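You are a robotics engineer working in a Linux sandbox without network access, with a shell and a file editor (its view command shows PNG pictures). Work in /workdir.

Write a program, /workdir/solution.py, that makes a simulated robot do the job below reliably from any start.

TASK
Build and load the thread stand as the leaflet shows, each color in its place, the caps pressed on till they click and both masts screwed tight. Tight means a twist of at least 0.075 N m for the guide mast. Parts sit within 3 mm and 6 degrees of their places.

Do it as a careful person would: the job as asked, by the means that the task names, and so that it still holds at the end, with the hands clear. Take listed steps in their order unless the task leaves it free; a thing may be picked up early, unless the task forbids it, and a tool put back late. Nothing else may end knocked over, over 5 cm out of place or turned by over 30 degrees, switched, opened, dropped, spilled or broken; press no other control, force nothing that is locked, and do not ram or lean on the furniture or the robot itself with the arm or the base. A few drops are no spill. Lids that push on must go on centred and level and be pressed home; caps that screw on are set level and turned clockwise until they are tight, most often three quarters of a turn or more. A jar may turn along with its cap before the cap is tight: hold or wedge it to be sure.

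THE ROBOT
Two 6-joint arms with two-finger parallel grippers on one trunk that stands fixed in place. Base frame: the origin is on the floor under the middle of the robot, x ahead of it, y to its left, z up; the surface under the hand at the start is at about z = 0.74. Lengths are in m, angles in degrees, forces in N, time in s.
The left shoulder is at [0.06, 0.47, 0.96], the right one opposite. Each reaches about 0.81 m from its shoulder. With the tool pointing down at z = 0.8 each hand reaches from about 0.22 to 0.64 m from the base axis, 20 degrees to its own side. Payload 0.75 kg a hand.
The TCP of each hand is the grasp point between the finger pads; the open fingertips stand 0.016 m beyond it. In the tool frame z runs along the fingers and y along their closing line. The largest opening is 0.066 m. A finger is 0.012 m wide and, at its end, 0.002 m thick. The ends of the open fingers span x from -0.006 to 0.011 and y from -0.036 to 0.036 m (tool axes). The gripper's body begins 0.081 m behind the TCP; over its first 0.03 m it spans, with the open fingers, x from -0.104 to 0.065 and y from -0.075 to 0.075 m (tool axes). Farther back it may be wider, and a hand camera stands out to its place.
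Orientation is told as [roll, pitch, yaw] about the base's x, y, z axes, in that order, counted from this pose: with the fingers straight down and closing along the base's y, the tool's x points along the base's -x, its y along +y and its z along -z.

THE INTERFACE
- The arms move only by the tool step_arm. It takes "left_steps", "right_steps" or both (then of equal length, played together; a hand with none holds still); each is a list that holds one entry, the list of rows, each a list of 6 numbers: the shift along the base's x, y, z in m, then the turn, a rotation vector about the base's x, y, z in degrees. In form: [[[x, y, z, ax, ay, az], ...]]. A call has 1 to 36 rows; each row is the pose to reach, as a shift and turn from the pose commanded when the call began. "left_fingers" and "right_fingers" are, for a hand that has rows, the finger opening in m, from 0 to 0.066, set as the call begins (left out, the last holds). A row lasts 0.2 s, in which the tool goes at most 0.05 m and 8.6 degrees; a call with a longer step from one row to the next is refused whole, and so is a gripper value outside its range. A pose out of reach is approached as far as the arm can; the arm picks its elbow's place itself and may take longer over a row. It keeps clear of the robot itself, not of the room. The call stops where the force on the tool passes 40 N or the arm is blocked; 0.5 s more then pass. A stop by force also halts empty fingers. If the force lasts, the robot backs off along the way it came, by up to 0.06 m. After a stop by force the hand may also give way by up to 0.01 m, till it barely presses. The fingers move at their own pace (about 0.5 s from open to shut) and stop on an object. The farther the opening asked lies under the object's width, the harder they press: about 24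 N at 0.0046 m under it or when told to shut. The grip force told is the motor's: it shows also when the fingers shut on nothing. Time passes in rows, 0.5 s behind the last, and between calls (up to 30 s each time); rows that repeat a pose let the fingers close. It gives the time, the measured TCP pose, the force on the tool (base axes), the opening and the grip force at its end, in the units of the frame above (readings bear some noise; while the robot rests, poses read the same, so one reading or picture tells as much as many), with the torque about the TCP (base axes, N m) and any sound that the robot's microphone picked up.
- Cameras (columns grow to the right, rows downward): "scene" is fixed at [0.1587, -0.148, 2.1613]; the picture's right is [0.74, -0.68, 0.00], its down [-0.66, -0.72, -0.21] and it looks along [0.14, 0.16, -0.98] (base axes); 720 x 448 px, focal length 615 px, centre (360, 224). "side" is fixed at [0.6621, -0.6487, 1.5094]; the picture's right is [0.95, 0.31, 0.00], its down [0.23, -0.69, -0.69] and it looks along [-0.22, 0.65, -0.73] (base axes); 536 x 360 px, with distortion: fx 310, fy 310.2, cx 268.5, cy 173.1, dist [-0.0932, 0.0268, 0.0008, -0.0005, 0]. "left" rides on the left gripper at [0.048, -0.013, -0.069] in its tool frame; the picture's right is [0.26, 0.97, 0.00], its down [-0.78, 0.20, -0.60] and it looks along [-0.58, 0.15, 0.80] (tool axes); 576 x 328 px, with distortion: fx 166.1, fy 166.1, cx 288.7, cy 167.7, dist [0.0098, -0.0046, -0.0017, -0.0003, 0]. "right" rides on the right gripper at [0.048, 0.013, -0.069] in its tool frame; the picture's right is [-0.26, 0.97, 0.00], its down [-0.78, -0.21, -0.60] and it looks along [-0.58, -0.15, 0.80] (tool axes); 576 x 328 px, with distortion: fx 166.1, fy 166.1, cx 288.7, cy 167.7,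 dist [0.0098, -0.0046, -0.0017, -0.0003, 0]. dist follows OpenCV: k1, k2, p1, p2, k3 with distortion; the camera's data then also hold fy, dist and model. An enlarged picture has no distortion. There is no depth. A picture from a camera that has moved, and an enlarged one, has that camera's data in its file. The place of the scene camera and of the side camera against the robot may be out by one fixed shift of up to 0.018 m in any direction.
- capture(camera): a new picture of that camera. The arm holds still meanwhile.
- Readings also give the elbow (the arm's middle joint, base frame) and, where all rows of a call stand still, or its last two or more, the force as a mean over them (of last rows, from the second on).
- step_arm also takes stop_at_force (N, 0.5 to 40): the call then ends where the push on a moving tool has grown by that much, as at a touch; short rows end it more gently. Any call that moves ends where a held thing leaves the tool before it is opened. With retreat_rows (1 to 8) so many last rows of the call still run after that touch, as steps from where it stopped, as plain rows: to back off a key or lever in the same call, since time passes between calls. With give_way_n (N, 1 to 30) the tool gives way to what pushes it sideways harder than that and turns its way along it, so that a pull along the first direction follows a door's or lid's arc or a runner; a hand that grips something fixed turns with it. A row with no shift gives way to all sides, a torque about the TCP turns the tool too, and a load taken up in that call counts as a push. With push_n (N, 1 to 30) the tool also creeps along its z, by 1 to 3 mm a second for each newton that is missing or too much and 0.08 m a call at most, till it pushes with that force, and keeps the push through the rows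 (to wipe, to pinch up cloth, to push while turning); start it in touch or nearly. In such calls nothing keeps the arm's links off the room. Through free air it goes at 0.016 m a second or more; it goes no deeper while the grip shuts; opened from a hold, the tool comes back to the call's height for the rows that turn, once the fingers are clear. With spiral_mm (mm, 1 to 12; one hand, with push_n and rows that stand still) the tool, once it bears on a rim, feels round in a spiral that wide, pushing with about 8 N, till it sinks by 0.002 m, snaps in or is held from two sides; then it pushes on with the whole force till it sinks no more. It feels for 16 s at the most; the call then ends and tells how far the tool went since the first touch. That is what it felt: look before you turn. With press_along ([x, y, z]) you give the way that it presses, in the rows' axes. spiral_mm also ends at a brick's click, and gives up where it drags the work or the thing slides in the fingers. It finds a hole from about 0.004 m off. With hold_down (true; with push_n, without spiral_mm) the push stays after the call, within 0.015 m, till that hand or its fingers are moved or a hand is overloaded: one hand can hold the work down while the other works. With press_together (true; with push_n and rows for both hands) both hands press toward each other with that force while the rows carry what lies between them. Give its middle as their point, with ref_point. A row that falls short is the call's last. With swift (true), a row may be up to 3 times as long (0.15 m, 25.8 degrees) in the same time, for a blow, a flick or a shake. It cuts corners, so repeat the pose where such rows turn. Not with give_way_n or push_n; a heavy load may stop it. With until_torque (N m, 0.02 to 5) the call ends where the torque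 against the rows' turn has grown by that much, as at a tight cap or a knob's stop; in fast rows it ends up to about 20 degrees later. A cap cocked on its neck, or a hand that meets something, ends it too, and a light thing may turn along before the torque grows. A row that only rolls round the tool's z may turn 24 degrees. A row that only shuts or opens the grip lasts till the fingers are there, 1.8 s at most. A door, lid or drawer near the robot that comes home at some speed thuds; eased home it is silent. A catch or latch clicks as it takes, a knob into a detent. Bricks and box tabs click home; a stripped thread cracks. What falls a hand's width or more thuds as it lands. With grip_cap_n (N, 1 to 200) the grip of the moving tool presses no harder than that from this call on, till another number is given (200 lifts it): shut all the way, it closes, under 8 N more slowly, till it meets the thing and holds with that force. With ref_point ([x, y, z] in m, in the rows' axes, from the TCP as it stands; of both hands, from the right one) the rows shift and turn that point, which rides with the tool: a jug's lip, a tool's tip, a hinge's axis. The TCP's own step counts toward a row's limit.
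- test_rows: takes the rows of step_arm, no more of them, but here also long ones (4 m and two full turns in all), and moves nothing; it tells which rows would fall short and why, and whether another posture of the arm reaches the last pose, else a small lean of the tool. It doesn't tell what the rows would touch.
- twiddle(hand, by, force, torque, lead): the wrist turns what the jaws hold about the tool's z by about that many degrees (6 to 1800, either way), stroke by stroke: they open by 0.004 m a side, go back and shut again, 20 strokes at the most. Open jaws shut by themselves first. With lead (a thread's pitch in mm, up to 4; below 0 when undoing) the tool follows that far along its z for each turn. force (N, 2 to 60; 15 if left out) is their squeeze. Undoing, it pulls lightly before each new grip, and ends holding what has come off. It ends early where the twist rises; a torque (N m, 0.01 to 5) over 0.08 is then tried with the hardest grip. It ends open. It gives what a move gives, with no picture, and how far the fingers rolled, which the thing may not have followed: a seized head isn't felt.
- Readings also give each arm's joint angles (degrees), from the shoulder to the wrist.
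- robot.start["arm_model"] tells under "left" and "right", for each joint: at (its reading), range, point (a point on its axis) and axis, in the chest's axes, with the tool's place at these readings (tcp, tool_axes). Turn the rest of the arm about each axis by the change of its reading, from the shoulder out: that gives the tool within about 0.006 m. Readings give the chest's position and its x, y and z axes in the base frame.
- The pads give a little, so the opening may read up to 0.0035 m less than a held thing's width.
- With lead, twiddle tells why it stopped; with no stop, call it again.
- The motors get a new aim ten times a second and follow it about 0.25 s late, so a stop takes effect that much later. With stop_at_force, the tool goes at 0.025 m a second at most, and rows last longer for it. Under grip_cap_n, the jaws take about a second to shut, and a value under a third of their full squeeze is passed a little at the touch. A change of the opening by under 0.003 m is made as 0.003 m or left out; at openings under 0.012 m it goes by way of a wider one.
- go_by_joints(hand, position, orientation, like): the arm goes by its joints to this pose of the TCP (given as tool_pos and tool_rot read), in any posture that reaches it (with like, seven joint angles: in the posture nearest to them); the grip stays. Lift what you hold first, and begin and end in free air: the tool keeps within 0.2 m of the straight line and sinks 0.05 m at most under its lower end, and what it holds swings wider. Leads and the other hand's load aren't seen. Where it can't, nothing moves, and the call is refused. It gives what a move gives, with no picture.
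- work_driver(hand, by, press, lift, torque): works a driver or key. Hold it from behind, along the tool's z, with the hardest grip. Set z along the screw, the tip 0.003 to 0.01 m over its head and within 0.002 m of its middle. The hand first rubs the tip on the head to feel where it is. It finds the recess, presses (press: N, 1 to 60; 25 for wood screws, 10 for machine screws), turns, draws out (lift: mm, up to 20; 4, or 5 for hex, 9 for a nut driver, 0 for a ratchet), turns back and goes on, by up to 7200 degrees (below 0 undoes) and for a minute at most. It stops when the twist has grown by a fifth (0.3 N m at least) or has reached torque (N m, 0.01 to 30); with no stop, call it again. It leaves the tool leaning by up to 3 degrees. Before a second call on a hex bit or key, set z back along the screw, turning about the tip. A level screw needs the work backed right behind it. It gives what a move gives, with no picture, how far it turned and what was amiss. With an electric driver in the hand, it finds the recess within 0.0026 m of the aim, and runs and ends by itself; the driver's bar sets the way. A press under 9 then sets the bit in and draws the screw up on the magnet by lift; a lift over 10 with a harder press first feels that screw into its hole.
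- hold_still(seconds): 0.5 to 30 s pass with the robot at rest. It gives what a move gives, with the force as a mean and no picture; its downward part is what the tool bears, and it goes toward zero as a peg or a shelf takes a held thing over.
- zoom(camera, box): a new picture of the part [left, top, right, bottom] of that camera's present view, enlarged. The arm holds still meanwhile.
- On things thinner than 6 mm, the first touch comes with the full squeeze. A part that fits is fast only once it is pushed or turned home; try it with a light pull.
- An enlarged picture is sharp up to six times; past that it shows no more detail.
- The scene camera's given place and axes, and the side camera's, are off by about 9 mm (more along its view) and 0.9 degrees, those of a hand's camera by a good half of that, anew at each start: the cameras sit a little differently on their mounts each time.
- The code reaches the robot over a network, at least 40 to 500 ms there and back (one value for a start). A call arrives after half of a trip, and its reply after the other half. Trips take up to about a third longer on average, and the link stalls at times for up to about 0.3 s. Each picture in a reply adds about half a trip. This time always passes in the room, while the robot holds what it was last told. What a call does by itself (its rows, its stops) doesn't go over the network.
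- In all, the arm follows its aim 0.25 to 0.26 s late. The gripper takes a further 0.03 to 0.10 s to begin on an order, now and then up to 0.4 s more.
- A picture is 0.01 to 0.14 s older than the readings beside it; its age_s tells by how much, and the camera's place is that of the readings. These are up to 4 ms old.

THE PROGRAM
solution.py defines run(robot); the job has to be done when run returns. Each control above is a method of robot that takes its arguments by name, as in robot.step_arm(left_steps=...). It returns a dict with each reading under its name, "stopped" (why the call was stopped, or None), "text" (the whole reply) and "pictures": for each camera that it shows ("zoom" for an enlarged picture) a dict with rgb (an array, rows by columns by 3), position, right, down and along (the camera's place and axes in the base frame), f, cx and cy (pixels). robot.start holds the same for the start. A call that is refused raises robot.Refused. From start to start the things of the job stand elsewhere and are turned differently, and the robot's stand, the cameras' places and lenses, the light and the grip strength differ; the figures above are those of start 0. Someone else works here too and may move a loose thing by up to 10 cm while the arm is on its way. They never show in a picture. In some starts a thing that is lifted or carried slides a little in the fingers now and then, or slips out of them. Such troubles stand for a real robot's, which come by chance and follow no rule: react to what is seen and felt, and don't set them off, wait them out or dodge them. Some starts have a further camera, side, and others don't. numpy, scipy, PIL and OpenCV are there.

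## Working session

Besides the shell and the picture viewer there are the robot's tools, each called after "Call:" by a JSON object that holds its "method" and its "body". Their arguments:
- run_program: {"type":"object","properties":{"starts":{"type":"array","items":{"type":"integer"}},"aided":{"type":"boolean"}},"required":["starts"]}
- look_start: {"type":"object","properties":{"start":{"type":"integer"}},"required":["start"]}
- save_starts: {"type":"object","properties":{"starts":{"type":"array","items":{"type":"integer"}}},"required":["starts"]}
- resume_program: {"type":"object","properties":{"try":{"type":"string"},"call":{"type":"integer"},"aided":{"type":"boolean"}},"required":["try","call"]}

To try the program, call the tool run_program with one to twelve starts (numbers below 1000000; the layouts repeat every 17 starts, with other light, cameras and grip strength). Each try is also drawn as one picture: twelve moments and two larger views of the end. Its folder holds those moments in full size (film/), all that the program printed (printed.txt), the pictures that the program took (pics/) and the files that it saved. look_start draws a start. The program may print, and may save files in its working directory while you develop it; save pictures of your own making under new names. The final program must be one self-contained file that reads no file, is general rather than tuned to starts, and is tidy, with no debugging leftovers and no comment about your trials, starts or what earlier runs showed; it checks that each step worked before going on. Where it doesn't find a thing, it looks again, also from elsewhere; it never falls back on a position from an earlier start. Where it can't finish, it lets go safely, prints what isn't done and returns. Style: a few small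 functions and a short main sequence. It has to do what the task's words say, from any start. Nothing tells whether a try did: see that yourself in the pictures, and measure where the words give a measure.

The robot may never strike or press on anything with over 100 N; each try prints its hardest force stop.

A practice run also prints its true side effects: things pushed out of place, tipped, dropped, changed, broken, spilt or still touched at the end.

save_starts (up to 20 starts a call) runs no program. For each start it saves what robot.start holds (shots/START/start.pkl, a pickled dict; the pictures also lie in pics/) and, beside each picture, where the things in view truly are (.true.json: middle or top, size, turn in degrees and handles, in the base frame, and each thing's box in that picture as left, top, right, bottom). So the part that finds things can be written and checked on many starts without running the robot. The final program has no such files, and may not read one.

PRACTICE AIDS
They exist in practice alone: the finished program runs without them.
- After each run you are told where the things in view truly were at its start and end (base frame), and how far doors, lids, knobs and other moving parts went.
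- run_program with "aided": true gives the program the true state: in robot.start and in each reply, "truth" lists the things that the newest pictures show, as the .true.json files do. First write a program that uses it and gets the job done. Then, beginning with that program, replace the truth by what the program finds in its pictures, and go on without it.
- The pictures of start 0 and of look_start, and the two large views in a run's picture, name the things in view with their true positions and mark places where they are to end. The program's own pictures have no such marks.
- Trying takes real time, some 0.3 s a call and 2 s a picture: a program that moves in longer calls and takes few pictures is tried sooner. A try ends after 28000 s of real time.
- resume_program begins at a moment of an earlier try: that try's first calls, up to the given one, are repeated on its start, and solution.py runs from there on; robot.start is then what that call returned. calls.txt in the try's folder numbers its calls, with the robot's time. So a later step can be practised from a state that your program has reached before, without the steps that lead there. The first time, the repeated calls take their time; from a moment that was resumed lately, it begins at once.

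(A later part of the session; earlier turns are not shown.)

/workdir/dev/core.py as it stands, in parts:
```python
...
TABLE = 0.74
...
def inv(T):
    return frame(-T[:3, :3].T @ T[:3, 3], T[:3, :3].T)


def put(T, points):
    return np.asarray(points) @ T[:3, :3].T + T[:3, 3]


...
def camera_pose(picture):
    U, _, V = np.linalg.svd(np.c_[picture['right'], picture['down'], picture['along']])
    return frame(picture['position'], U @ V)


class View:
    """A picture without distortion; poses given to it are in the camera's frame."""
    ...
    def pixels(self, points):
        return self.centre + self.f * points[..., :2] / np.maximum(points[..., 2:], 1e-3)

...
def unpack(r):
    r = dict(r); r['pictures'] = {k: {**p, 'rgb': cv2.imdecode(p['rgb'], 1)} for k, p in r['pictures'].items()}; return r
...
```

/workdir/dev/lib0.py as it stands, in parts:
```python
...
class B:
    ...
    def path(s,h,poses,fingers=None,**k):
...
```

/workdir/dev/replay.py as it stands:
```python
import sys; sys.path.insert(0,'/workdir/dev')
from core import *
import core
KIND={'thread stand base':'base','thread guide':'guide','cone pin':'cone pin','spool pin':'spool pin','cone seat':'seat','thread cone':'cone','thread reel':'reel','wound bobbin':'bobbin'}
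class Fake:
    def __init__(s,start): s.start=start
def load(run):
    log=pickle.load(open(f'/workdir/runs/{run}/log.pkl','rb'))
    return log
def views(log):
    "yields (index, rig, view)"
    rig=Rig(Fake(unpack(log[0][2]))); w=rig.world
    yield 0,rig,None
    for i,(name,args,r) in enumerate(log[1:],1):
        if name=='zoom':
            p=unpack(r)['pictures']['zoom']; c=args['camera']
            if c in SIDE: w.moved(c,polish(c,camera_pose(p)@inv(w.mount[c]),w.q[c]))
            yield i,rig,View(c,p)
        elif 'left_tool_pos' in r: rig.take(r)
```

Call:
{"method": "run_program", "body": {"starts": [26,27,28,29,30,31,32,33], "aided": true}}

```text
start 26: the program ran to its end; ended at 42 s after 36 calls; force stops 0; side effects: none; picture: runs/012_start26/film.png
truly, at the start (base frame, m): thread stand base middle [0.476, -0.072, 0.759], turned -93.0 degrees; cone pin middle [0.5, -0.27, 0.791], turned -90.0 degrees; cone seat middle [0.374, 0.132, 0.756], turned 113.0 degrees; thread cone middle [0.512, 0.202, 0.775], turned 17.0 degrees; cone pin middle [0.5, -0.32, 0.791], turned -90.0 degrees; cone seat middle [0.338, 0.296, 0.756], turned 121.0 degrees; thread cone middle [0.359, 0.38, 0.775], turned 17.0 degrees; cone pin middle [0.5, -0.37, 0.791], turned -90.0 degrees; cone seat middle [0.63, 0.296, 0.756], turned -163.0 degrees; thread cone middle [0.422, 0.225, 0.775], turned -41.0 degrees; spool pin middle [0.45, -0.295, 0.784], turned -90.0 degrees; thread reel middle [0.323, 0.201, 0.765], turned 3.0 degrees; spool pin middle [0.45, -0.345, 0.784], turned -90.0 degrees; thread reel middle [0.45, 0.314, 0.765], turned 121.0 degrees; wound bobbin middle [0.334, -0.292, 0.746], turned 152.0 degrees; thread guide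 middle [0.62, -0.111, 0.756], turned -94.0 degrees
truly, at the end (base frame, m): thread stand base middle [0.476, -0.072, 0.759], turned -93.0 degrees; cone pin middle [0.5, -0.27, 0.791], turned -90.0 degrees; cone seat middle [0.374, 0.132, 0.756], turned 113.0 degrees; thread cone middle [0.512, 0.202, 0.775], turned 17.0 degrees; cone pin middle [0.5, -0.32, 0.791], turned -90.0 degrees; cone seat middle [0.338, 0.296, 0.756], turned 121.0 degrees; thread cone middle [0.359, 0.38, 0.775], turned 17.0 degrees; cone pin middle [0.5, -0.37, 0.791], turned -90.0 degrees; cone seat middle [0.63, 0.296, 0.756], turned -163.0 degrees; thread cone middle [0.422, 0.225, 0.775], turned -41.0 degrees; spool pin middle [0.45, -0.295, 0.784], turned -90.0 degrees; thread reel middle [0.323, 0.201, 0.765], turned 3.0 degrees; spool pin middle [0.45, -0.345, 0.784], turned -90.0 degrees; thread reel middle [0.45, 0.314, 0.765], turned 121.0 degrees; wound bobbin middle [0.334, -0.292, 0.746], turned 152.0 degrees; thread guide middle [0.62, -0.111, 0.756], turned -94.0 degrees
real time 32 s, cpu 1 s, calls 36

start 27: the program ran to its end; ended at 55 s after 36 calls; force stops 0; side effects: none; picture: runs/012_start27/film.png
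truly, at the start (base frame, m): thread stand base middle [0.461, -0.058, 0.759], turned -91.0 degrees; cone pin middle [0.46, -0.277, 0.791], turned -87.0 degrees; cone seat middle [0.402, 0.256, 0.756], turned -147.0 degrees; thread cone middle [0.286, 0.247, 0.775], turned -158.0 degrees; cone pin middle [0.463, -0.327, 0.791], turned -87.0 degrees; cone seat middle [0.323, 0.046, 0.756], turned -130.0 degrees; thread cone middle [0.456, 0.162, 0.775], turned 139.0 degrees; cone pin middle [0.465, -0.377, 0.791], turned -87.0 degrees; cone seat middle [0.329, 0.159, 0.756], turned 105.0 degrees; thread cone middle [0.364, 0.463, 0.775], turned -177.0 degrees; spool pin middle [0.411, -0.305, 0.784], turned -87.0 degrees; thread reel middle [0.57, 0.212, 0.765], turned 13.0 degrees; spool pin middle [0.414, -0.355, 0.784], turned -87.0 degrees; thread reel middle [0.502, 0.312, 0.765], turned -127.0 degrees; wound bobbin middle [0.655, -0.35, 0.746], turned 146.0 degrees; thread guide middle [0.605, -0.05, 0.756], turned -90.0 degrees
truly, at the end (base frame, m): thread stand base middle [0.461, -0.058, 0.759], turned -91.0 degrees; cone pin middle [0.46, -0.277, 0.791], turned -87.0 degrees; cone seat middle [0.402, 0.256, 0.756], turned -147.0 degrees; thread cone middle [0.286, 0.247, 0.775], turned -158.0 degrees; cone pin middle [0.463, -0.327, 0.791], turned -87.0 degrees; cone seat middle [0.323, 0.046, 0.756], turned -130.0 degrees; thread cone middle [0.456, 0.162, 0.775], turned 139.0 degrees; cone pin middle [0.465, -0.377, 0.791], turned -87.0 degrees; cone seat middle [0.329, 0.159, 0.756], turned 105.0 degrees; thread cone middle [0.364, 0.463, 0.775], turned -177.0 degrees; spool pin middle [0.411, -0.305, 0.784], turned -87.0 degrees; thread reel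 middle [0.57, 0.212, 0.765], turned 13.0 degrees; spool pin middle [0.414, -0.355, 0.784], turned -87.0 degrees; thread reel middle [0.502, 0.312, 0.765], turned -127.0 degrees; wound bobbin middle [0.655, -0.35, 0.746], turned 146.0 degrees; thread guide middle [0.605, -0.05, 0.756], turned -90.0 degrees
real time 38 s, cpu 1 s, calls 36

start 28: the program ran to its end; ended at 43 s after 36 calls; force stops 0; side effects: none; picture: runs/012_start28/film.png
truly, at the start (base frame, m): thread stand base middle [0.478, -0.012, 0.759], turned -89.0 degrees; cone pin middle [0.434, -0.219, 0.791], turned -100.0 degrees; cone seat middle [0.313, 0.318, 0.756], turned -86.0 degrees; thread cone middle [0.409, 0.382, 0.775], turned -174.0 degrees; cone pin middle [0.425, -0.268, 0.791], turned -100.0 degrees; cone seat middle [0.356, 0.081, 0.756], turned -49.0 degrees; thread cone middle [0.437, 0.205, 0.775], turned -92.0 degrees; cone pin middle [0.416, -0.317, 0.791], turned -100.0 degrees; cone seat middle [0.356, 0.205, 0.756], turned 122.0 degrees; thread cone middle [0.501, 0.315, 0.775], turned 166.0 degrees; spool pin middle [0.38, -0.234, 0.784], turned -100.0 degrees; thread reel middle [0.626, 0.375, 0.765], turned -17.0 degrees; spool pin middle [0.371, -0.284, 0.784], turned -100.0 degrees; thread reel middle [0.588, 0.483, 0.765], turned 153.0 degrees; wound bobbin middle [0.3, -0.203, 0.746], turned -169.0 degrees; thread guide middle [0.614, 0.035, 0.756], turned -94.0 degrees
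truly, at the end (base frame, m): thread stand base middle [0.478, -0.012, 0.759], turned -89.0 degrees; cone pin middle [0.434, -0.219, 0.791], turned -100.0 degrees; cone seat middle [0.313, 0.318, 0.756], turned -86.0 degrees; thread cone middle [0.409, 0.382, 0.775], turned -174.0 degrees; cone pin middle [0.425, -0.268, 0.791], turned -100.0 degrees; cone seat middle [0.356, 0.081, 0.756], turned -49.0 degrees; thread cone middle [0.437, 0.205, 0.775], turned -92.0 degrees; cone pin middle [0.416, -0.317, 0.791], turned -100.0 degrees; cone seat middle [0.356, 0.205, 0.756], turned 122.0 degrees; thread cone middle [0.501, 0.315, 0.775], turned 166.0 degrees; spool pin middle [0.38, -0.234, 0.784], turned -100.0 degrees; thread reel middle [0.626, 0.375, 0.765], turned -17.0 degrees; spool pin middle [0.371, -0.284, 0.784], turned -100.0 degrees; thread reel middle [0.588, 0.483, 0.765], turned 153.0 degrees; wound bobbin middle [0.3, -0.203, 0.746], turned -169.0 degrees; thread guide middle [0.614, 0.035, 0.756], turned -94.0 degrees
real time 33 s, cpu 1 s, calls 36

start 29: the program ran to its end; ended at 45 s after 36 calls; force stops 0; side effects: none; picture: runs/012_start29/film.png
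truly, at the start (base frame, m): thread stand base middle [0.476, 0.024, 0.759], turned -91.0 degrees; cone pin middle [0.503, -0.206, 0.791], turned -90.0 degrees; cone seat middle [0.626, 0.421, 0.756], turned -57.0 degrees; thread cone middle [0.339, 0.173, 0.775], turned -45.0 degrees; cone pin middle [0.503, -0.256, 0.791], turned -90.0 degrees; cone seat middle [0.315, 0.394, 0.756], turned 57.0 degrees; thread cone middle [0.404, 0.393, 0.775], turned -79.0 degrees; cone pin middle [0.503, -0.306, 0.791], turned -90.0 degrees; cone seat middle [0.615, 0.321, 0.756], turned -158.0 degrees; thread cone middle [0.354, -0.02, 0.775], turned 38.0 degrees; spool pin middle [0.453, -0.231, 0.784], turned -90.0 degrees; thread reel middle [0.307, 0.3, 0.765], turned -60.0 degrees; spool pin middle [0.453, -0.281, 0.784], turned -90.0 degrees; thread reel middle [0.694, 0.155, 0.765], turned -102.0 degrees; wound bobbin middle [0.338, -0.289, 0.746], turned -32.0 degrees; thread guide middle [0.604, -0.007, 0.756], turned -91.0 degrees
truly, at the end (base frame, m): thread stand base middle [0.476, 0.024, 0.759], turned -91.0 degrees; cone pin middle [0.503, -0.206, 0.791], turned -90.0 degrees; cone seat middle [0.626, 0.421, 0.756], turned -57.0 degrees; thread cone middle [0.339, 0.173, 0.775], turned -45.0 degrees; cone pin middle [0.503, -0.256, 0.791], turned -90.0 degrees; cone seat middle [0.315, 0.394, 0.756], turned 57.0 degrees; thread cone middle [0.404, 0.393, 0.775], turned -79.0 degrees; cone pin middle [0.503, -0.306, 0.791], turned -90.0 degrees; cone seat middle [0.615, 0.321, 0.756], turned -158.0 degrees; thread cone middle [0.354, -0.02, 0.775], turned 38.0 degrees; spool pin middle [0.453, -0.231, 0.784], turned -90.0 degrees; thread reel middle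 [0.307, 0.3, 0.765], turned -60.0 degrees; spool pin middle [0.453, -0.281, 0.784], turned -90.0 degrees; thread reel middle [0.694, 0.155, 0.765], turned -102.0 degrees; wound bobbin middle [0.338, -0.289, 0.746], turned -32.0 degrees; thread guide middle [0.604, -0.007, 0.756], turned -91.0 degrees
real time 34 s, cpu 1 s, calls 36

start 30: the program ran to its end; ended at 61 s after 36 calls; force stops 0; side effects: none; picture: runs/012_start30/film.png
truly, at the start (base frame, m): thread stand base middle [0.519, -0.019, 0.759], turned -91.0 degrees; cone pin middle [0.446, -0.289, 0.791], turned -99.0 degrees; cone seat middle [0.378, 0.105, 0.756], turned -80.0 degrees; thread cone middle [0.537, 0.362, 0.775], turned 11.0 degrees; cone pin middle [0.438, -0.338, 0.791], turned -99.0 degrees; cone seat middle [0.376, 0.35, 0.756], turned -9.0 degrees; thread cone middle [0.358, 0.268, 0.775], turned 167.0 degrees; cone pin middle [0.43, -0.388, 0.791], turned -99.0 degrees; cone seat middle [0.439, 0.219, 0.756], turned 163.0 degrees; thread cone middle [0.363, -0.017, 0.775], turned 65.0 degrees; spool pin middle [0.393, -0.306, 0.784], turned -99.0 degrees; thread reel middle [0.681, 0.153, 0.765], turned 76.0 degrees; spool pin middle [0.385, -0.355, 0.784], turned -99.0 degrees; thread reel middle [0.599, 0.224, 0.765], turned 152.0 degrees; wound bobbin middle [0.398, -0.489, 0.746], turned 124.0 degrees; thread guide middle [0.647, -0.118, 0.756], turned -86.0 degrees
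truly, at the end (base frame, m): thread stand base middle [0.519, -0.019, 0.759], turned -91.0 degrees; cone pin middle [0.446, -0.289, 0.791], turned -99.0 degrees; cone seat middle [0.378, 0.105, 0.756], turned -80.0 degrees; thread cone middle [0.537, 0.362, 0.775], turned 11.0 degrees; cone pin middle [0.438, -0.338, 0.791], turned -99.0 degrees; cone seat middle [0.376, 0.35, 0.756], turned -9.0 degrees; thread cone middle [0.358, 0.268, 0.775], turned 167.0 degrees; cone pin middle [0.43, -0.388, 0.791], turned -99.0 degrees; cone seat middle [0.439, 0.219, 0.756], turned 163.0 degrees; thread cone middle [0.363, -0.017, 0.775], turned 65.0 degrees; spool pin middle [0.393, -0.306, 0.784], turned -99.0 degrees; thread reel middle [0.681, 0.153, 0.765], turned 76.0 degrees; spool pin middle [0.385, -0.355, 0.784], turned -99.0 degrees; thread reel middle [0.599, 0.224, 0.765], turned 152.0 degrees; wound bobbin middle [0.398, -0.489, 0.746], turned 124.0 degrees; thread guide middle [0.647, -0.118, 0.756], turned -86.0 degrees
real time 41 s, cpu 1 s, calls 36

start 31: the program ran to its end; ended at 46 s after 36 calls; force stops 0; side effects: none; picture: runs/012_start31/film.png
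truly, at the start (base frame, m): thread stand base middle [0.509, -0.17, 0.759], turned -86.0 degrees; cone pin middle [0.55, -0.37, 0.791], turned -90.0 degrees; cone seat middle [0.515, 0.088, 0.756], turned -167.0 degrees; thread cone middle [0.579, 0.201, 0.775], turned 46.0 degrees; cone pin middle [0.55, -0.42, 0.791], turned -90.0 degrees; cone seat middle [0.382, 0.015, 0.756], turned 73.0 degrees; thread cone middle [0.622, 0.125, 0.775], turned 114.0 degrees; cone pin middle [0.55, -0.47, 0.791], turned -90.0 degrees; cone seat middle [0.402, 0.134, 0.756], turned 57.0 degrees; thread cone middle [0.397, 0.288, 0.775], turned -129.0 degrees; spool pin middle [0.5, -0.395, 0.784], turned -90.0 degrees; thread reel middle [0.618, 0.021, 0.765], turned 77.0 degrees; spool pin middle [0.5, -0.445, 0.784], turned -90.0 degrees; thread reel middle [0.421, 0.205, 0.765], turned 20.0 degrees; wound bobbin middle [0.648, -0.374, 0.746], turned -146.0 degrees; thread guide middle [0.697, -0.132, 0.756], turned -99.0 degrees
truly, at the end (base frame, m): thread stand base middle [0.509, -0.17, 0.759], turned -86.0 degrees; cone pin middle [0.55, -0.37, 0.791], turned -90.0 degrees; cone seat middle [0.515, 0.088, 0.756], turned -167.0 degrees; thread cone middle [0.579, 0.201, 0.775], turned 46.0 degrees; cone pin middle [0.55, -0.42, 0.791], turned -90.0 degrees; cone seat middle [0.382, 0.015, 0.756], turned 73.0 degrees; thread cone middle [0.622, 0.125, 0.775], turned 114.0 degrees; cone pin middle [0.55, -0.47, 0.791], turned -90.0 degrees; cone seat middle [0.402, 0.134, 0.756], turned 57.0 degrees; thread cone middle [0.397, 0.288, 0.775], turned -129.0 degrees; spool pin middle [0.5, -0.395, 0.784], turned -90.0 degrees; thread reel middle [0.618, 0.021,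 0.765], turned 77.0 degrees; spool pin middle [0.5, -0.445, 0.784], turned -90.0 degrees; thread reel middle [0.421, 0.205, 0.765], turned 20.0 degrees; wound bobbin middle [0.648, -0.374, 0.746], turned -146.0 degrees; thread guide middle [0.697, -0.132, 0.756], turned -99.0 degrees
real time 34 s, cpu 1 s, calls 36

start 32: the program ran to its end; ended at 44 s after 36 calls; force stops 0; side effects: none; picture: runs/012_start32/film.png
truly, at the start (base frame, m): thread stand base middle [0.465, -0.05, 0.759], turned -90.0 degrees; cone pin middle [0.495, -0.315, 0.791], turned -84.0 degrees; cone seat middle [0.663, 0.146, 0.756], turned -21.0 degrees; thread cone middle [0.419, 0.313, 0.775], turned 33.0 degrees; cone pin middle [0.5, -0.365, 0.791], turned -84.0 degrees; cone seat middle [0.516, 0.177, 0.756], turned -7.0 degrees; thread cone middle [0.342, 0.018, 0.775], turned 86.0 degrees; cone pin middle [0.505, -0.415, 0.791], turned -84.0 degrees; cone seat middle [0.669, 0.24, 0.756], turned -171.0 degrees; thread cone middle [0.534, 0.254, 0.775], turned 168.0 degrees; spool pin middle [0.447, -0.345, 0.784], turned -84.0 degrees; thread reel middle [0.458, 0.412, 0.765], turned 109.0 degrees; spool pin middle [0.452, -0.395, 0.784], turned -84.0 degrees; thread reel middle [0.324, 0.264, 0.765], turned 164.0 degrees; wound bobbin middle [0.35, -0.122, 0.746], turned -161.0 degrees; thread guide middle [0.621, -0.044, 0.756], turned -92.0 degrees
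truly, at the end (base frame, m): thread stand base middle [0.465, -0.05, 0.759], turned -90.0 degrees; cone pin middle [0.495, -0.315, 0.791], turned -84.0 degrees; cone seat middle [0.663, 0.146, 0.756], turned -21.0 degrees; thread cone middle [0.419, 0.313, 0.775], turned 33.0 degrees; cone pin middle [0.5, -0.365, 0.791], turned -84.0 degrees; cone seat middle [0.516, 0.177, 0.756], turned -7.0 degrees; thread cone middle [0.342, 0.018, 0.775], turned 86.0 degrees; cone pin middle [0.505, -0.415, 0.791], turned -84.0 degrees; cone seat middle [0.669, 0.24, 0.756], turned -171.0 degrees; thread cone middle [0.534, 0.254, 0.775], turned 168.0 degrees; spool pin middle [0.447, -0.345, 0.784], turned -84.0 degrees; thread reel middle [0.458, 0.412, 0.765], turned 109.0 degrees; spool pin middle [0.452, -0.395, 0.784], turned -84.0 degrees; thread reel middle [0.324, 0.264, 0.765], turned 164.0 degrees; wound bobbin middle [0.35, -0.122, 0.746], turned -161.0 degrees; thread guide middle [0.621, -0.044, 0.756], turned -92.0 degrees
real time 33 s, cpu 1 s, calls 36

start 33: the program ran to its end; ended at 48 s after 36 calls; force stops 0; side effects: none; picture: runs/012_start33/film.png
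truly, at the start (base frame, m): thread stand base middle [0.525, -0.12, 0.759], turned -91.0 degrees; cone pin middle [0.553, -0.352, 0.791], turned -84.0 degrees; cone seat middle [0.384, 0.344, 0.756], turned -126.0 degrees; thread cone middle [0.583, 0.13, 0.775], turned -82.0 degrees; cone pin middle [0.559, -0.401, 0.791], turned -84.0 degrees; cone seat middle [0.335, 0.127, 0.756], turned 81.0 degrees; thread cone middle [0.513, 0.204, 0.775], turned 149.0 degrees; cone pin middle [0.564, -0.451, 0.791], turned -84.0 degrees; cone seat middle [0.428, 0.192, 0.756], turned 44.0 degrees; thread cone middle [0.405, 0.08, 0.775], turned 159.0 degrees; spool pin middle [0.506, -0.382, 0.784], turned -84.0 degrees; thread reel middle [0.558, 0.327, 0.765], turned -50.0 degrees; spool pin middle [0.512, -0.432, 0.784], turned -84.0 degrees; thread reel middle [0.398, -0.167, 0.765], turned 79.0 degrees; wound bobbin middle [0.419, -0.438, 0.746], turned -112.0 degrees; thread guide middle [0.66, -0.068, 0.756], turned -86.0 degrees
truly, at the end (base frame, m): thread stand base middle [0.525, -0.12, 0.759], turned -91.0 degrees; cone pin middle [0.553, -0.352, 0.791], turned -84.0 degrees; cone seat middle [0.384, 0.344, 0.756], turned -126.0 degrees; thread cone middle [0.583, 0.13, 0.775], turned -82.0 degrees; cone pin middle [0.559, -0.401, 0.791], turned -84.0 degrees; cone seat middle [0.335, 0.127, 0.756], turned 81.0 degrees; thread cone middle [0.513, 0.204, 0.775], turned 149.0 degrees; cone pin middle [0.564, -0.451, 0.791], turned -84.0 degrees; cone seat middle [0.428, 0.192, 0.756], turned 44.0 degrees; thread cone middle [0.405, 0.08, 0.775], turned 159.0 degrees; spool pin middle [0.506, -0.382, 0.784], turned -84.0 degrees; thread reel middle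 [0.558, 0.327, 0.765], turned -50.0 degrees; spool pin middle [0.512, -0.432, 0.784], turned -84.0 degrees; thread reel middle [0.398, -0.167, 0.765], turned 79.0 degrees; wound bobbin middle [0.419, -0.438, 0.746], turned -112.0 degrees; thread guide middle [0.66, -0.068, 0.756], turned -86.0 degrees
real time 35 s, cpu 1 s, calls 36
```

```bash
cd /workdir; cat > /tmp/t2.py <<'E'
import sys,glob; sys.path.insert(0,'/workdir/dev')
from replay import *
ims=[]
for run in sorted(glob.glob('runs/01[12]_*')):
    log=load(run[5:])
    zs=[(a,unpack(r)['pictures']['zoom']) for n,a,r in log if n=='zoom' and a['camera']=='scene']
    a,p=zs[9]; s=log[0][2]['pictures']['scene']
    print(run,p['rgb'].shape,cv2.imdecode(s['rgb'],1).shape,round(s['f']),np.round(s['position'],2), zs[1][0]['box'],zs[1][1]['rgb'].shape,[round(zs[1][1][k],2) for k in ('f','cx','cy')], s.get('dist'), np.allclose(zs[1][1]['along'],s['along']))
    # rectify onto leaflet-ish plane: just rotate so that base +x is up
    C=camera_pose(p); d=C[:3,:3].T@[1,0,.6]; ang=np.degrees(np.arctan2(d[0],-d[1]))
    h,w=p['rgb'].shape[:2]; M=cv2.getRotationMatrix2D((w/2,h/2),ang,1); M[:,2]+=[(640-w)/2,(420-h)/2]
    im=cv2.warpAffine(p['rgb'],M,(640,420)); cv2.putText(im,run[-2:],(5,25),0,1,(0,255,0),2); ims.append(im)
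ims.append(ims[0]*0)
cv2.imwrite('pics/m.png',np.vstack([np.hstack(ims[i:i+3]) for i in range(0,9,3)])[...,::-1])
cv2.imwrite('pics/m2.png',np.vstack([np.hstack(ims[i:i+3]) for i in range(9,18,3)])[...,::-1])
E
python3 /tmp/t2.py
```

```text
runs/011_start17 (448, 720, 3) (448, 720, 3) 615 [ 0.1  -0.22  2.14] [0, 149, 240, 298] (448, 720, 3) [1846.3, 1080.0, 225.5] None True
runs/011_start18 (448, 720, 3) (448, 720, 3) 615 [0.07 0.01 1.83] [0, 149, 240, 298] (448, 720, 3) [1846.3, 1080.0, 225.5] None True
runs/011_start19 (448, 720, 3) (448, 720, 3) 470 [0.26 0.2  1.89] [0, 149, 240, 298] (448, 720, 3) [1409.0, 1080.0, 225.5] None True
runs/011_start20 (448, 720, 3) (448, 720, 3) 423 [0.26 0.07 1.88] [0, 149, 240, 298] (448, 720, 3) [1269.3, 1080.0, 225.5] None True
runs/011_start21 (448, 720, 3) (448, 720, 3) 615 [ 0.58 -0.01  2.22] [0, 149, 240, 298] (448, 720, 3) [1846.3, 1080.0, 225.5] None True
runs/011_start22 (448, 720, 3) (448, 720, 3) 466 [0.29 0.03 1.83] [0, 149, 240, 298] (448, 720, 3) [1399.2, 1080.0, 225.5] None True
runs/011_start23 (448, 720, 3) (448, 720, 3) 615 [0.7  0.06 2.18] [0, 149, 240, 298] (448, 720, 3) [1846.3, 1080.0, 225.5] None True
runs/011_start24 (448, 720, 3) (448, 720, 3) 369 [0.25 0.37 1.84] [0, 149, 240, 298] (448, 720, 3) [1106.5, 1080.0, 225.5] None True
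runs/011_start25 (448, 720, 3) (448, 720, 3) 602 [ 0.2  -0.22  1.87] [0, 149, 240, 298] (448, 720, 3) [1804.4, 1080.0, 225.5] None True
runs/012_start26 (448, 720, 3) (448, 720, 3) 460 [0.67 0.14 1.83] [0, 149, 240, 298] (448, 720, 3) [1381.6, 1080.0, 225.5] None True
runs/012_start27 (448, 720, 3) (448, 720, 3) 349 [0.24 0.24 1.8 ] [0, 149, 240, 298] (448, 720, 3) [1047.5, 1080.0, 225.5] None True
runs/012_start28 (448, 720, 3) (448, 720, 3) 615 [ 0.11 -0.23  2.15] [0, 149, 240, 298] (448, 720, 3) [1846.3, 1080.0, 225.5] None True
runs/012_start29 (448, 720, 3) (448, 720, 3) 409 [ 0.3  -0.31  1.79] [0, 149, 240, 298] (448, 720, 3) [1225.7, 1080.0, 225.5] None True
runs/012_start30 (448, 720, 3) (448, 720, 3) 433 [0.37 0.25 1.77] [0, 149, 240, 298] (448, 720, 3) [1298.2, 1080.0, 225.5] None True
runs/012_start31 (448, 720, 3) (448, 720, 3) 585 [ 0.15 -0.03  2.14] [0, 149, 240, 298] (448, 720, 3) [1755.1, 1080.0, 225.5] None True
runs/012_start32 (448, 720, 3) (448, 720, 3) 590 [0.26 0.01 1.87] [0, 149, 240, 298] (448, 720, 3) [1770.8, 1080.0, 225.5] None True
runs/012_start33 (448, 720, 3) (448, 720, 3) 391 [0.27 0.17 1.79] [0, 149, 240, 298] (448, 720, 3) [1172.7, 1080.0, 225.5] None True
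```

View /workdir/pics/m.png

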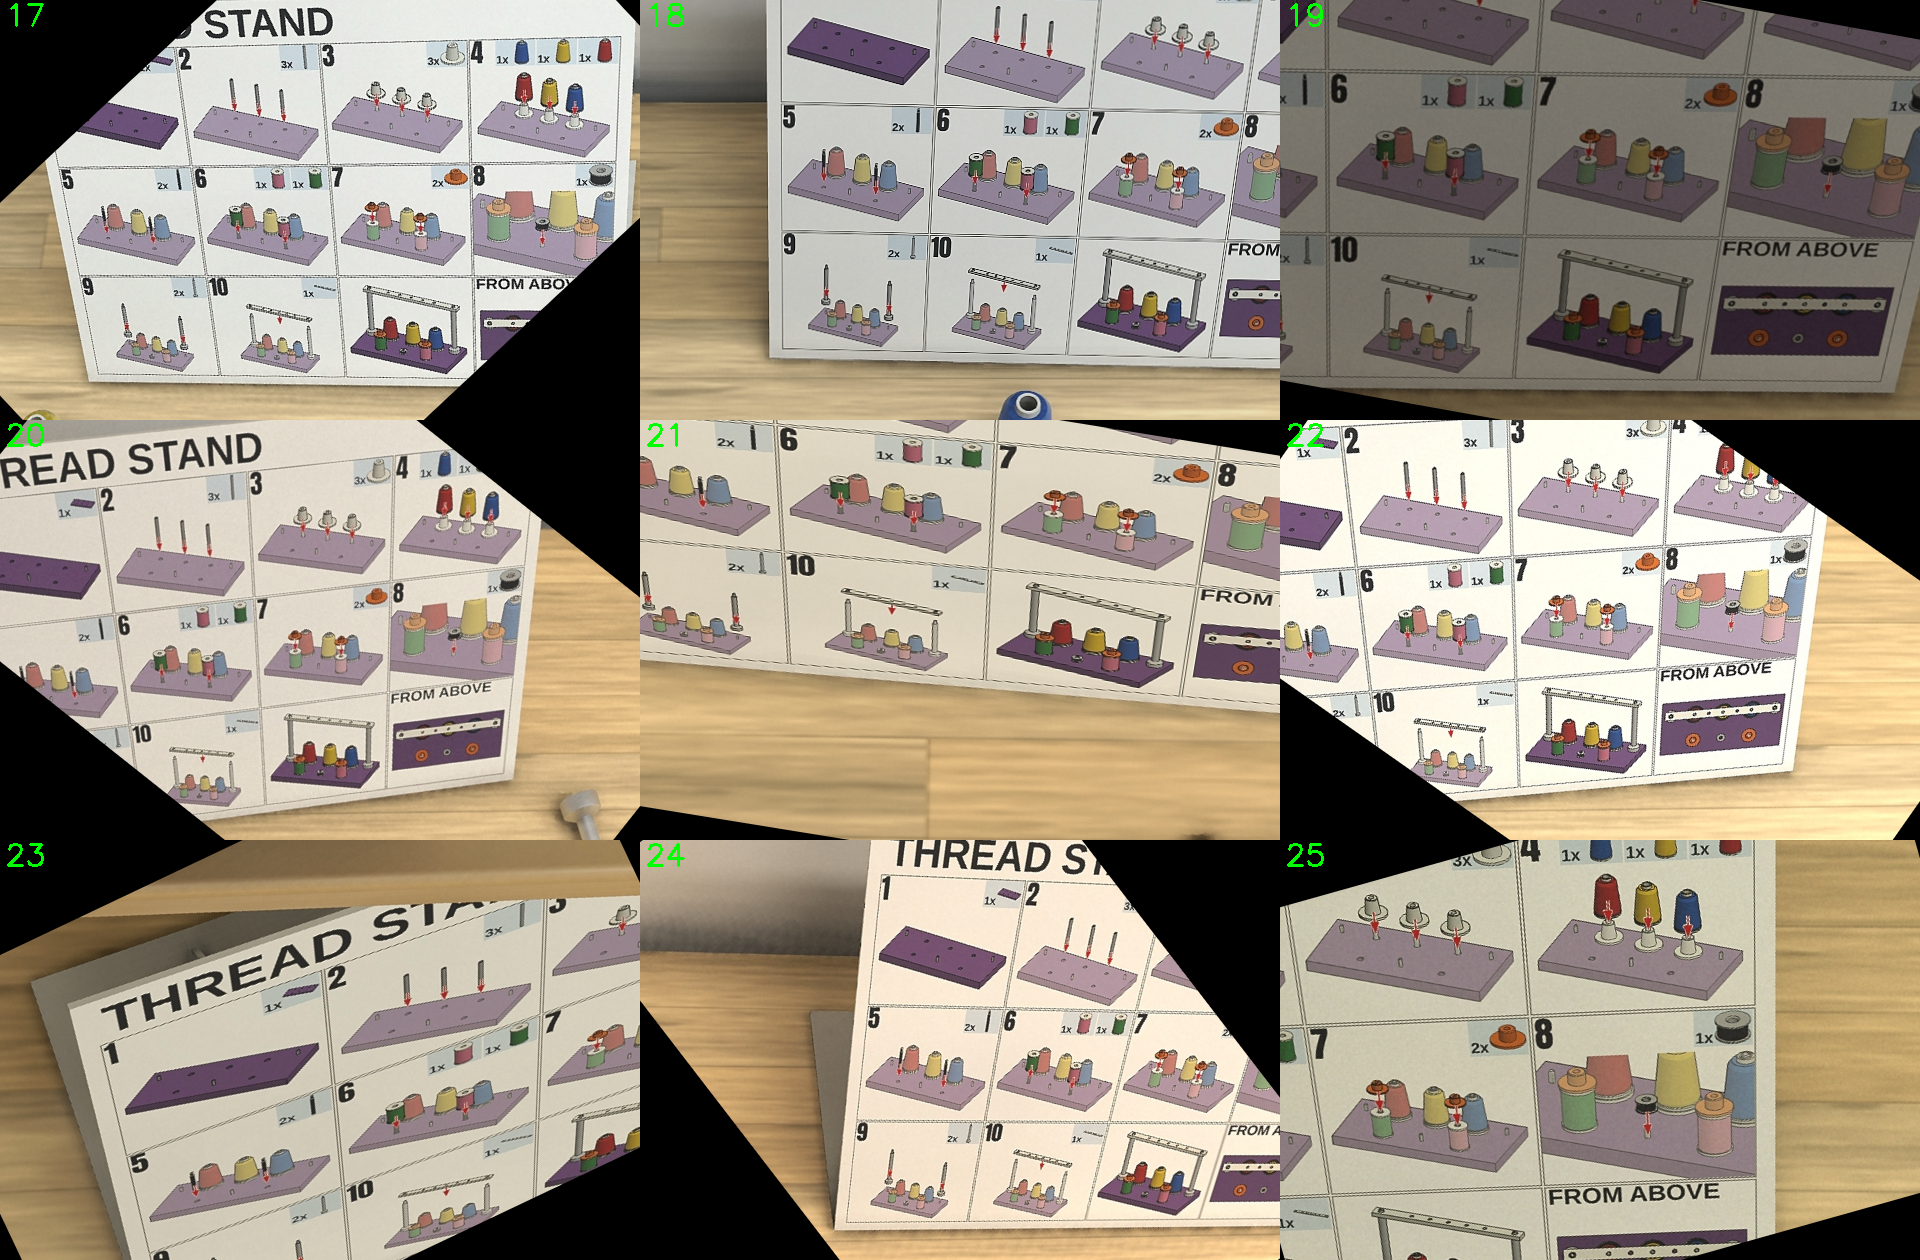

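View /workdir/pics/m2.png

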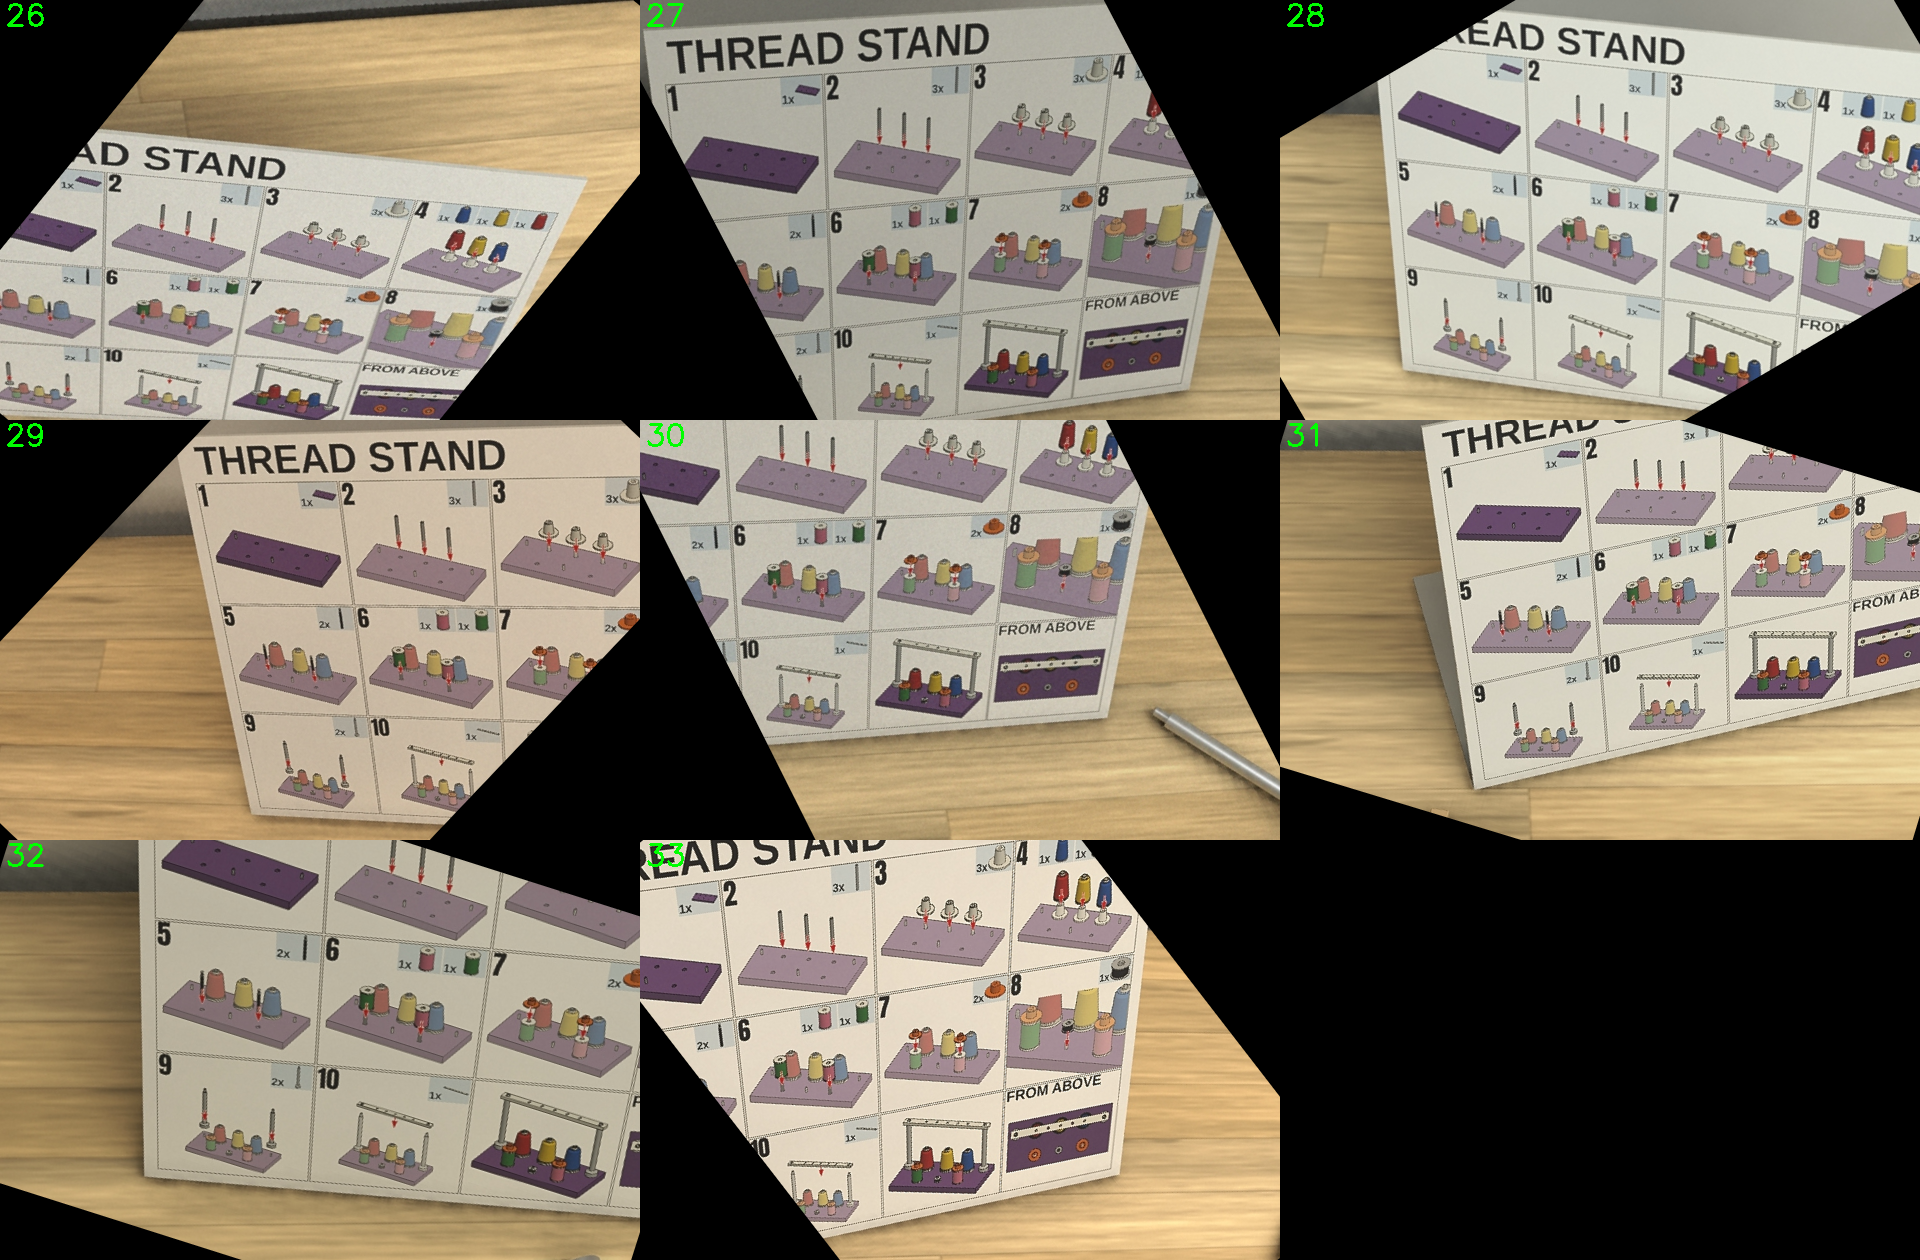

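```bash
cd /workdir; cat >> dev/replay.py <<'E'
def mosaic_of(log):
    s=unpack(log[0][2])['pictures']['scene']
    tiles=[unpack(r)['pictures']['zoom'] for n,a,r in log if n=='zoom' and a['camera']=='scene'][:9]
    whole={k:3*s[k] for k in ('f','cx','cy')}; size=tuple(3*np.array(s['rgb'].shape[1::-1]))
    rgb=cv2.resize(s['rgb'],size)
    for t in tiles:
        k=whole['f']/t['f']
        M=np.array([[k,0,whole['cx']-.5-k*(t['cx']-.5)],[0,k,whole['cy']-.5-k*(t['cy']-.5)]])
        cv2.warpAffine(t['rgb'],M,size,rgb,borderMode=cv2.BORDER_TRANSPARENT)
    return View('scene',{**whole,'rgb':rgb}),camera_pose(s)
def topdown(v,C,px=.002,x=(1.1,.2),y=(.75,-.75)):
    X,Y=np.meshgrid(np.arange(x[0],x[1],-px),np.arange(y[0],y[1],-px),indexing='ij')
    uv=v.pixels(put(inv(C),np.dstack([X,Y,0*X+TABLE])))
    return cv2.remap(cv2.GaussianBlur(v.rgb,(0,0),px*400),uv.astype(np.float32),None,cv2.INTER_LINEAR)
E
cat > /tmp/t3.py <<'E'
import sys,glob; sys.path.insert(0,'/workdir/dev')
from replay import *
ims=[]
for run in sorted(glob.glob('runs/01[12]_*')):
    v,C=mosaic_of(load(run[5:]))
    im=topdown(v,C,.0025,(1.0,.2)); cv2.putText(im,run[-2:],(5,25),0,1,(0,255,0),2)
    for x in (.3,.7,.8): cv2.line(im,(0,int((1-x)/.0025)),(25,int((1-x)/.0025)),(255,0,0))
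    ims.append(im)
ims.append(ims[0]*0)
cv2.imwrite('pics/m.png',np.vstack([np.hstack(ims[i:i+3]) for i in range(0,18,3)])[...,::-1])
E
python3 /tmp/t3.py
```

```text
(no output)
```

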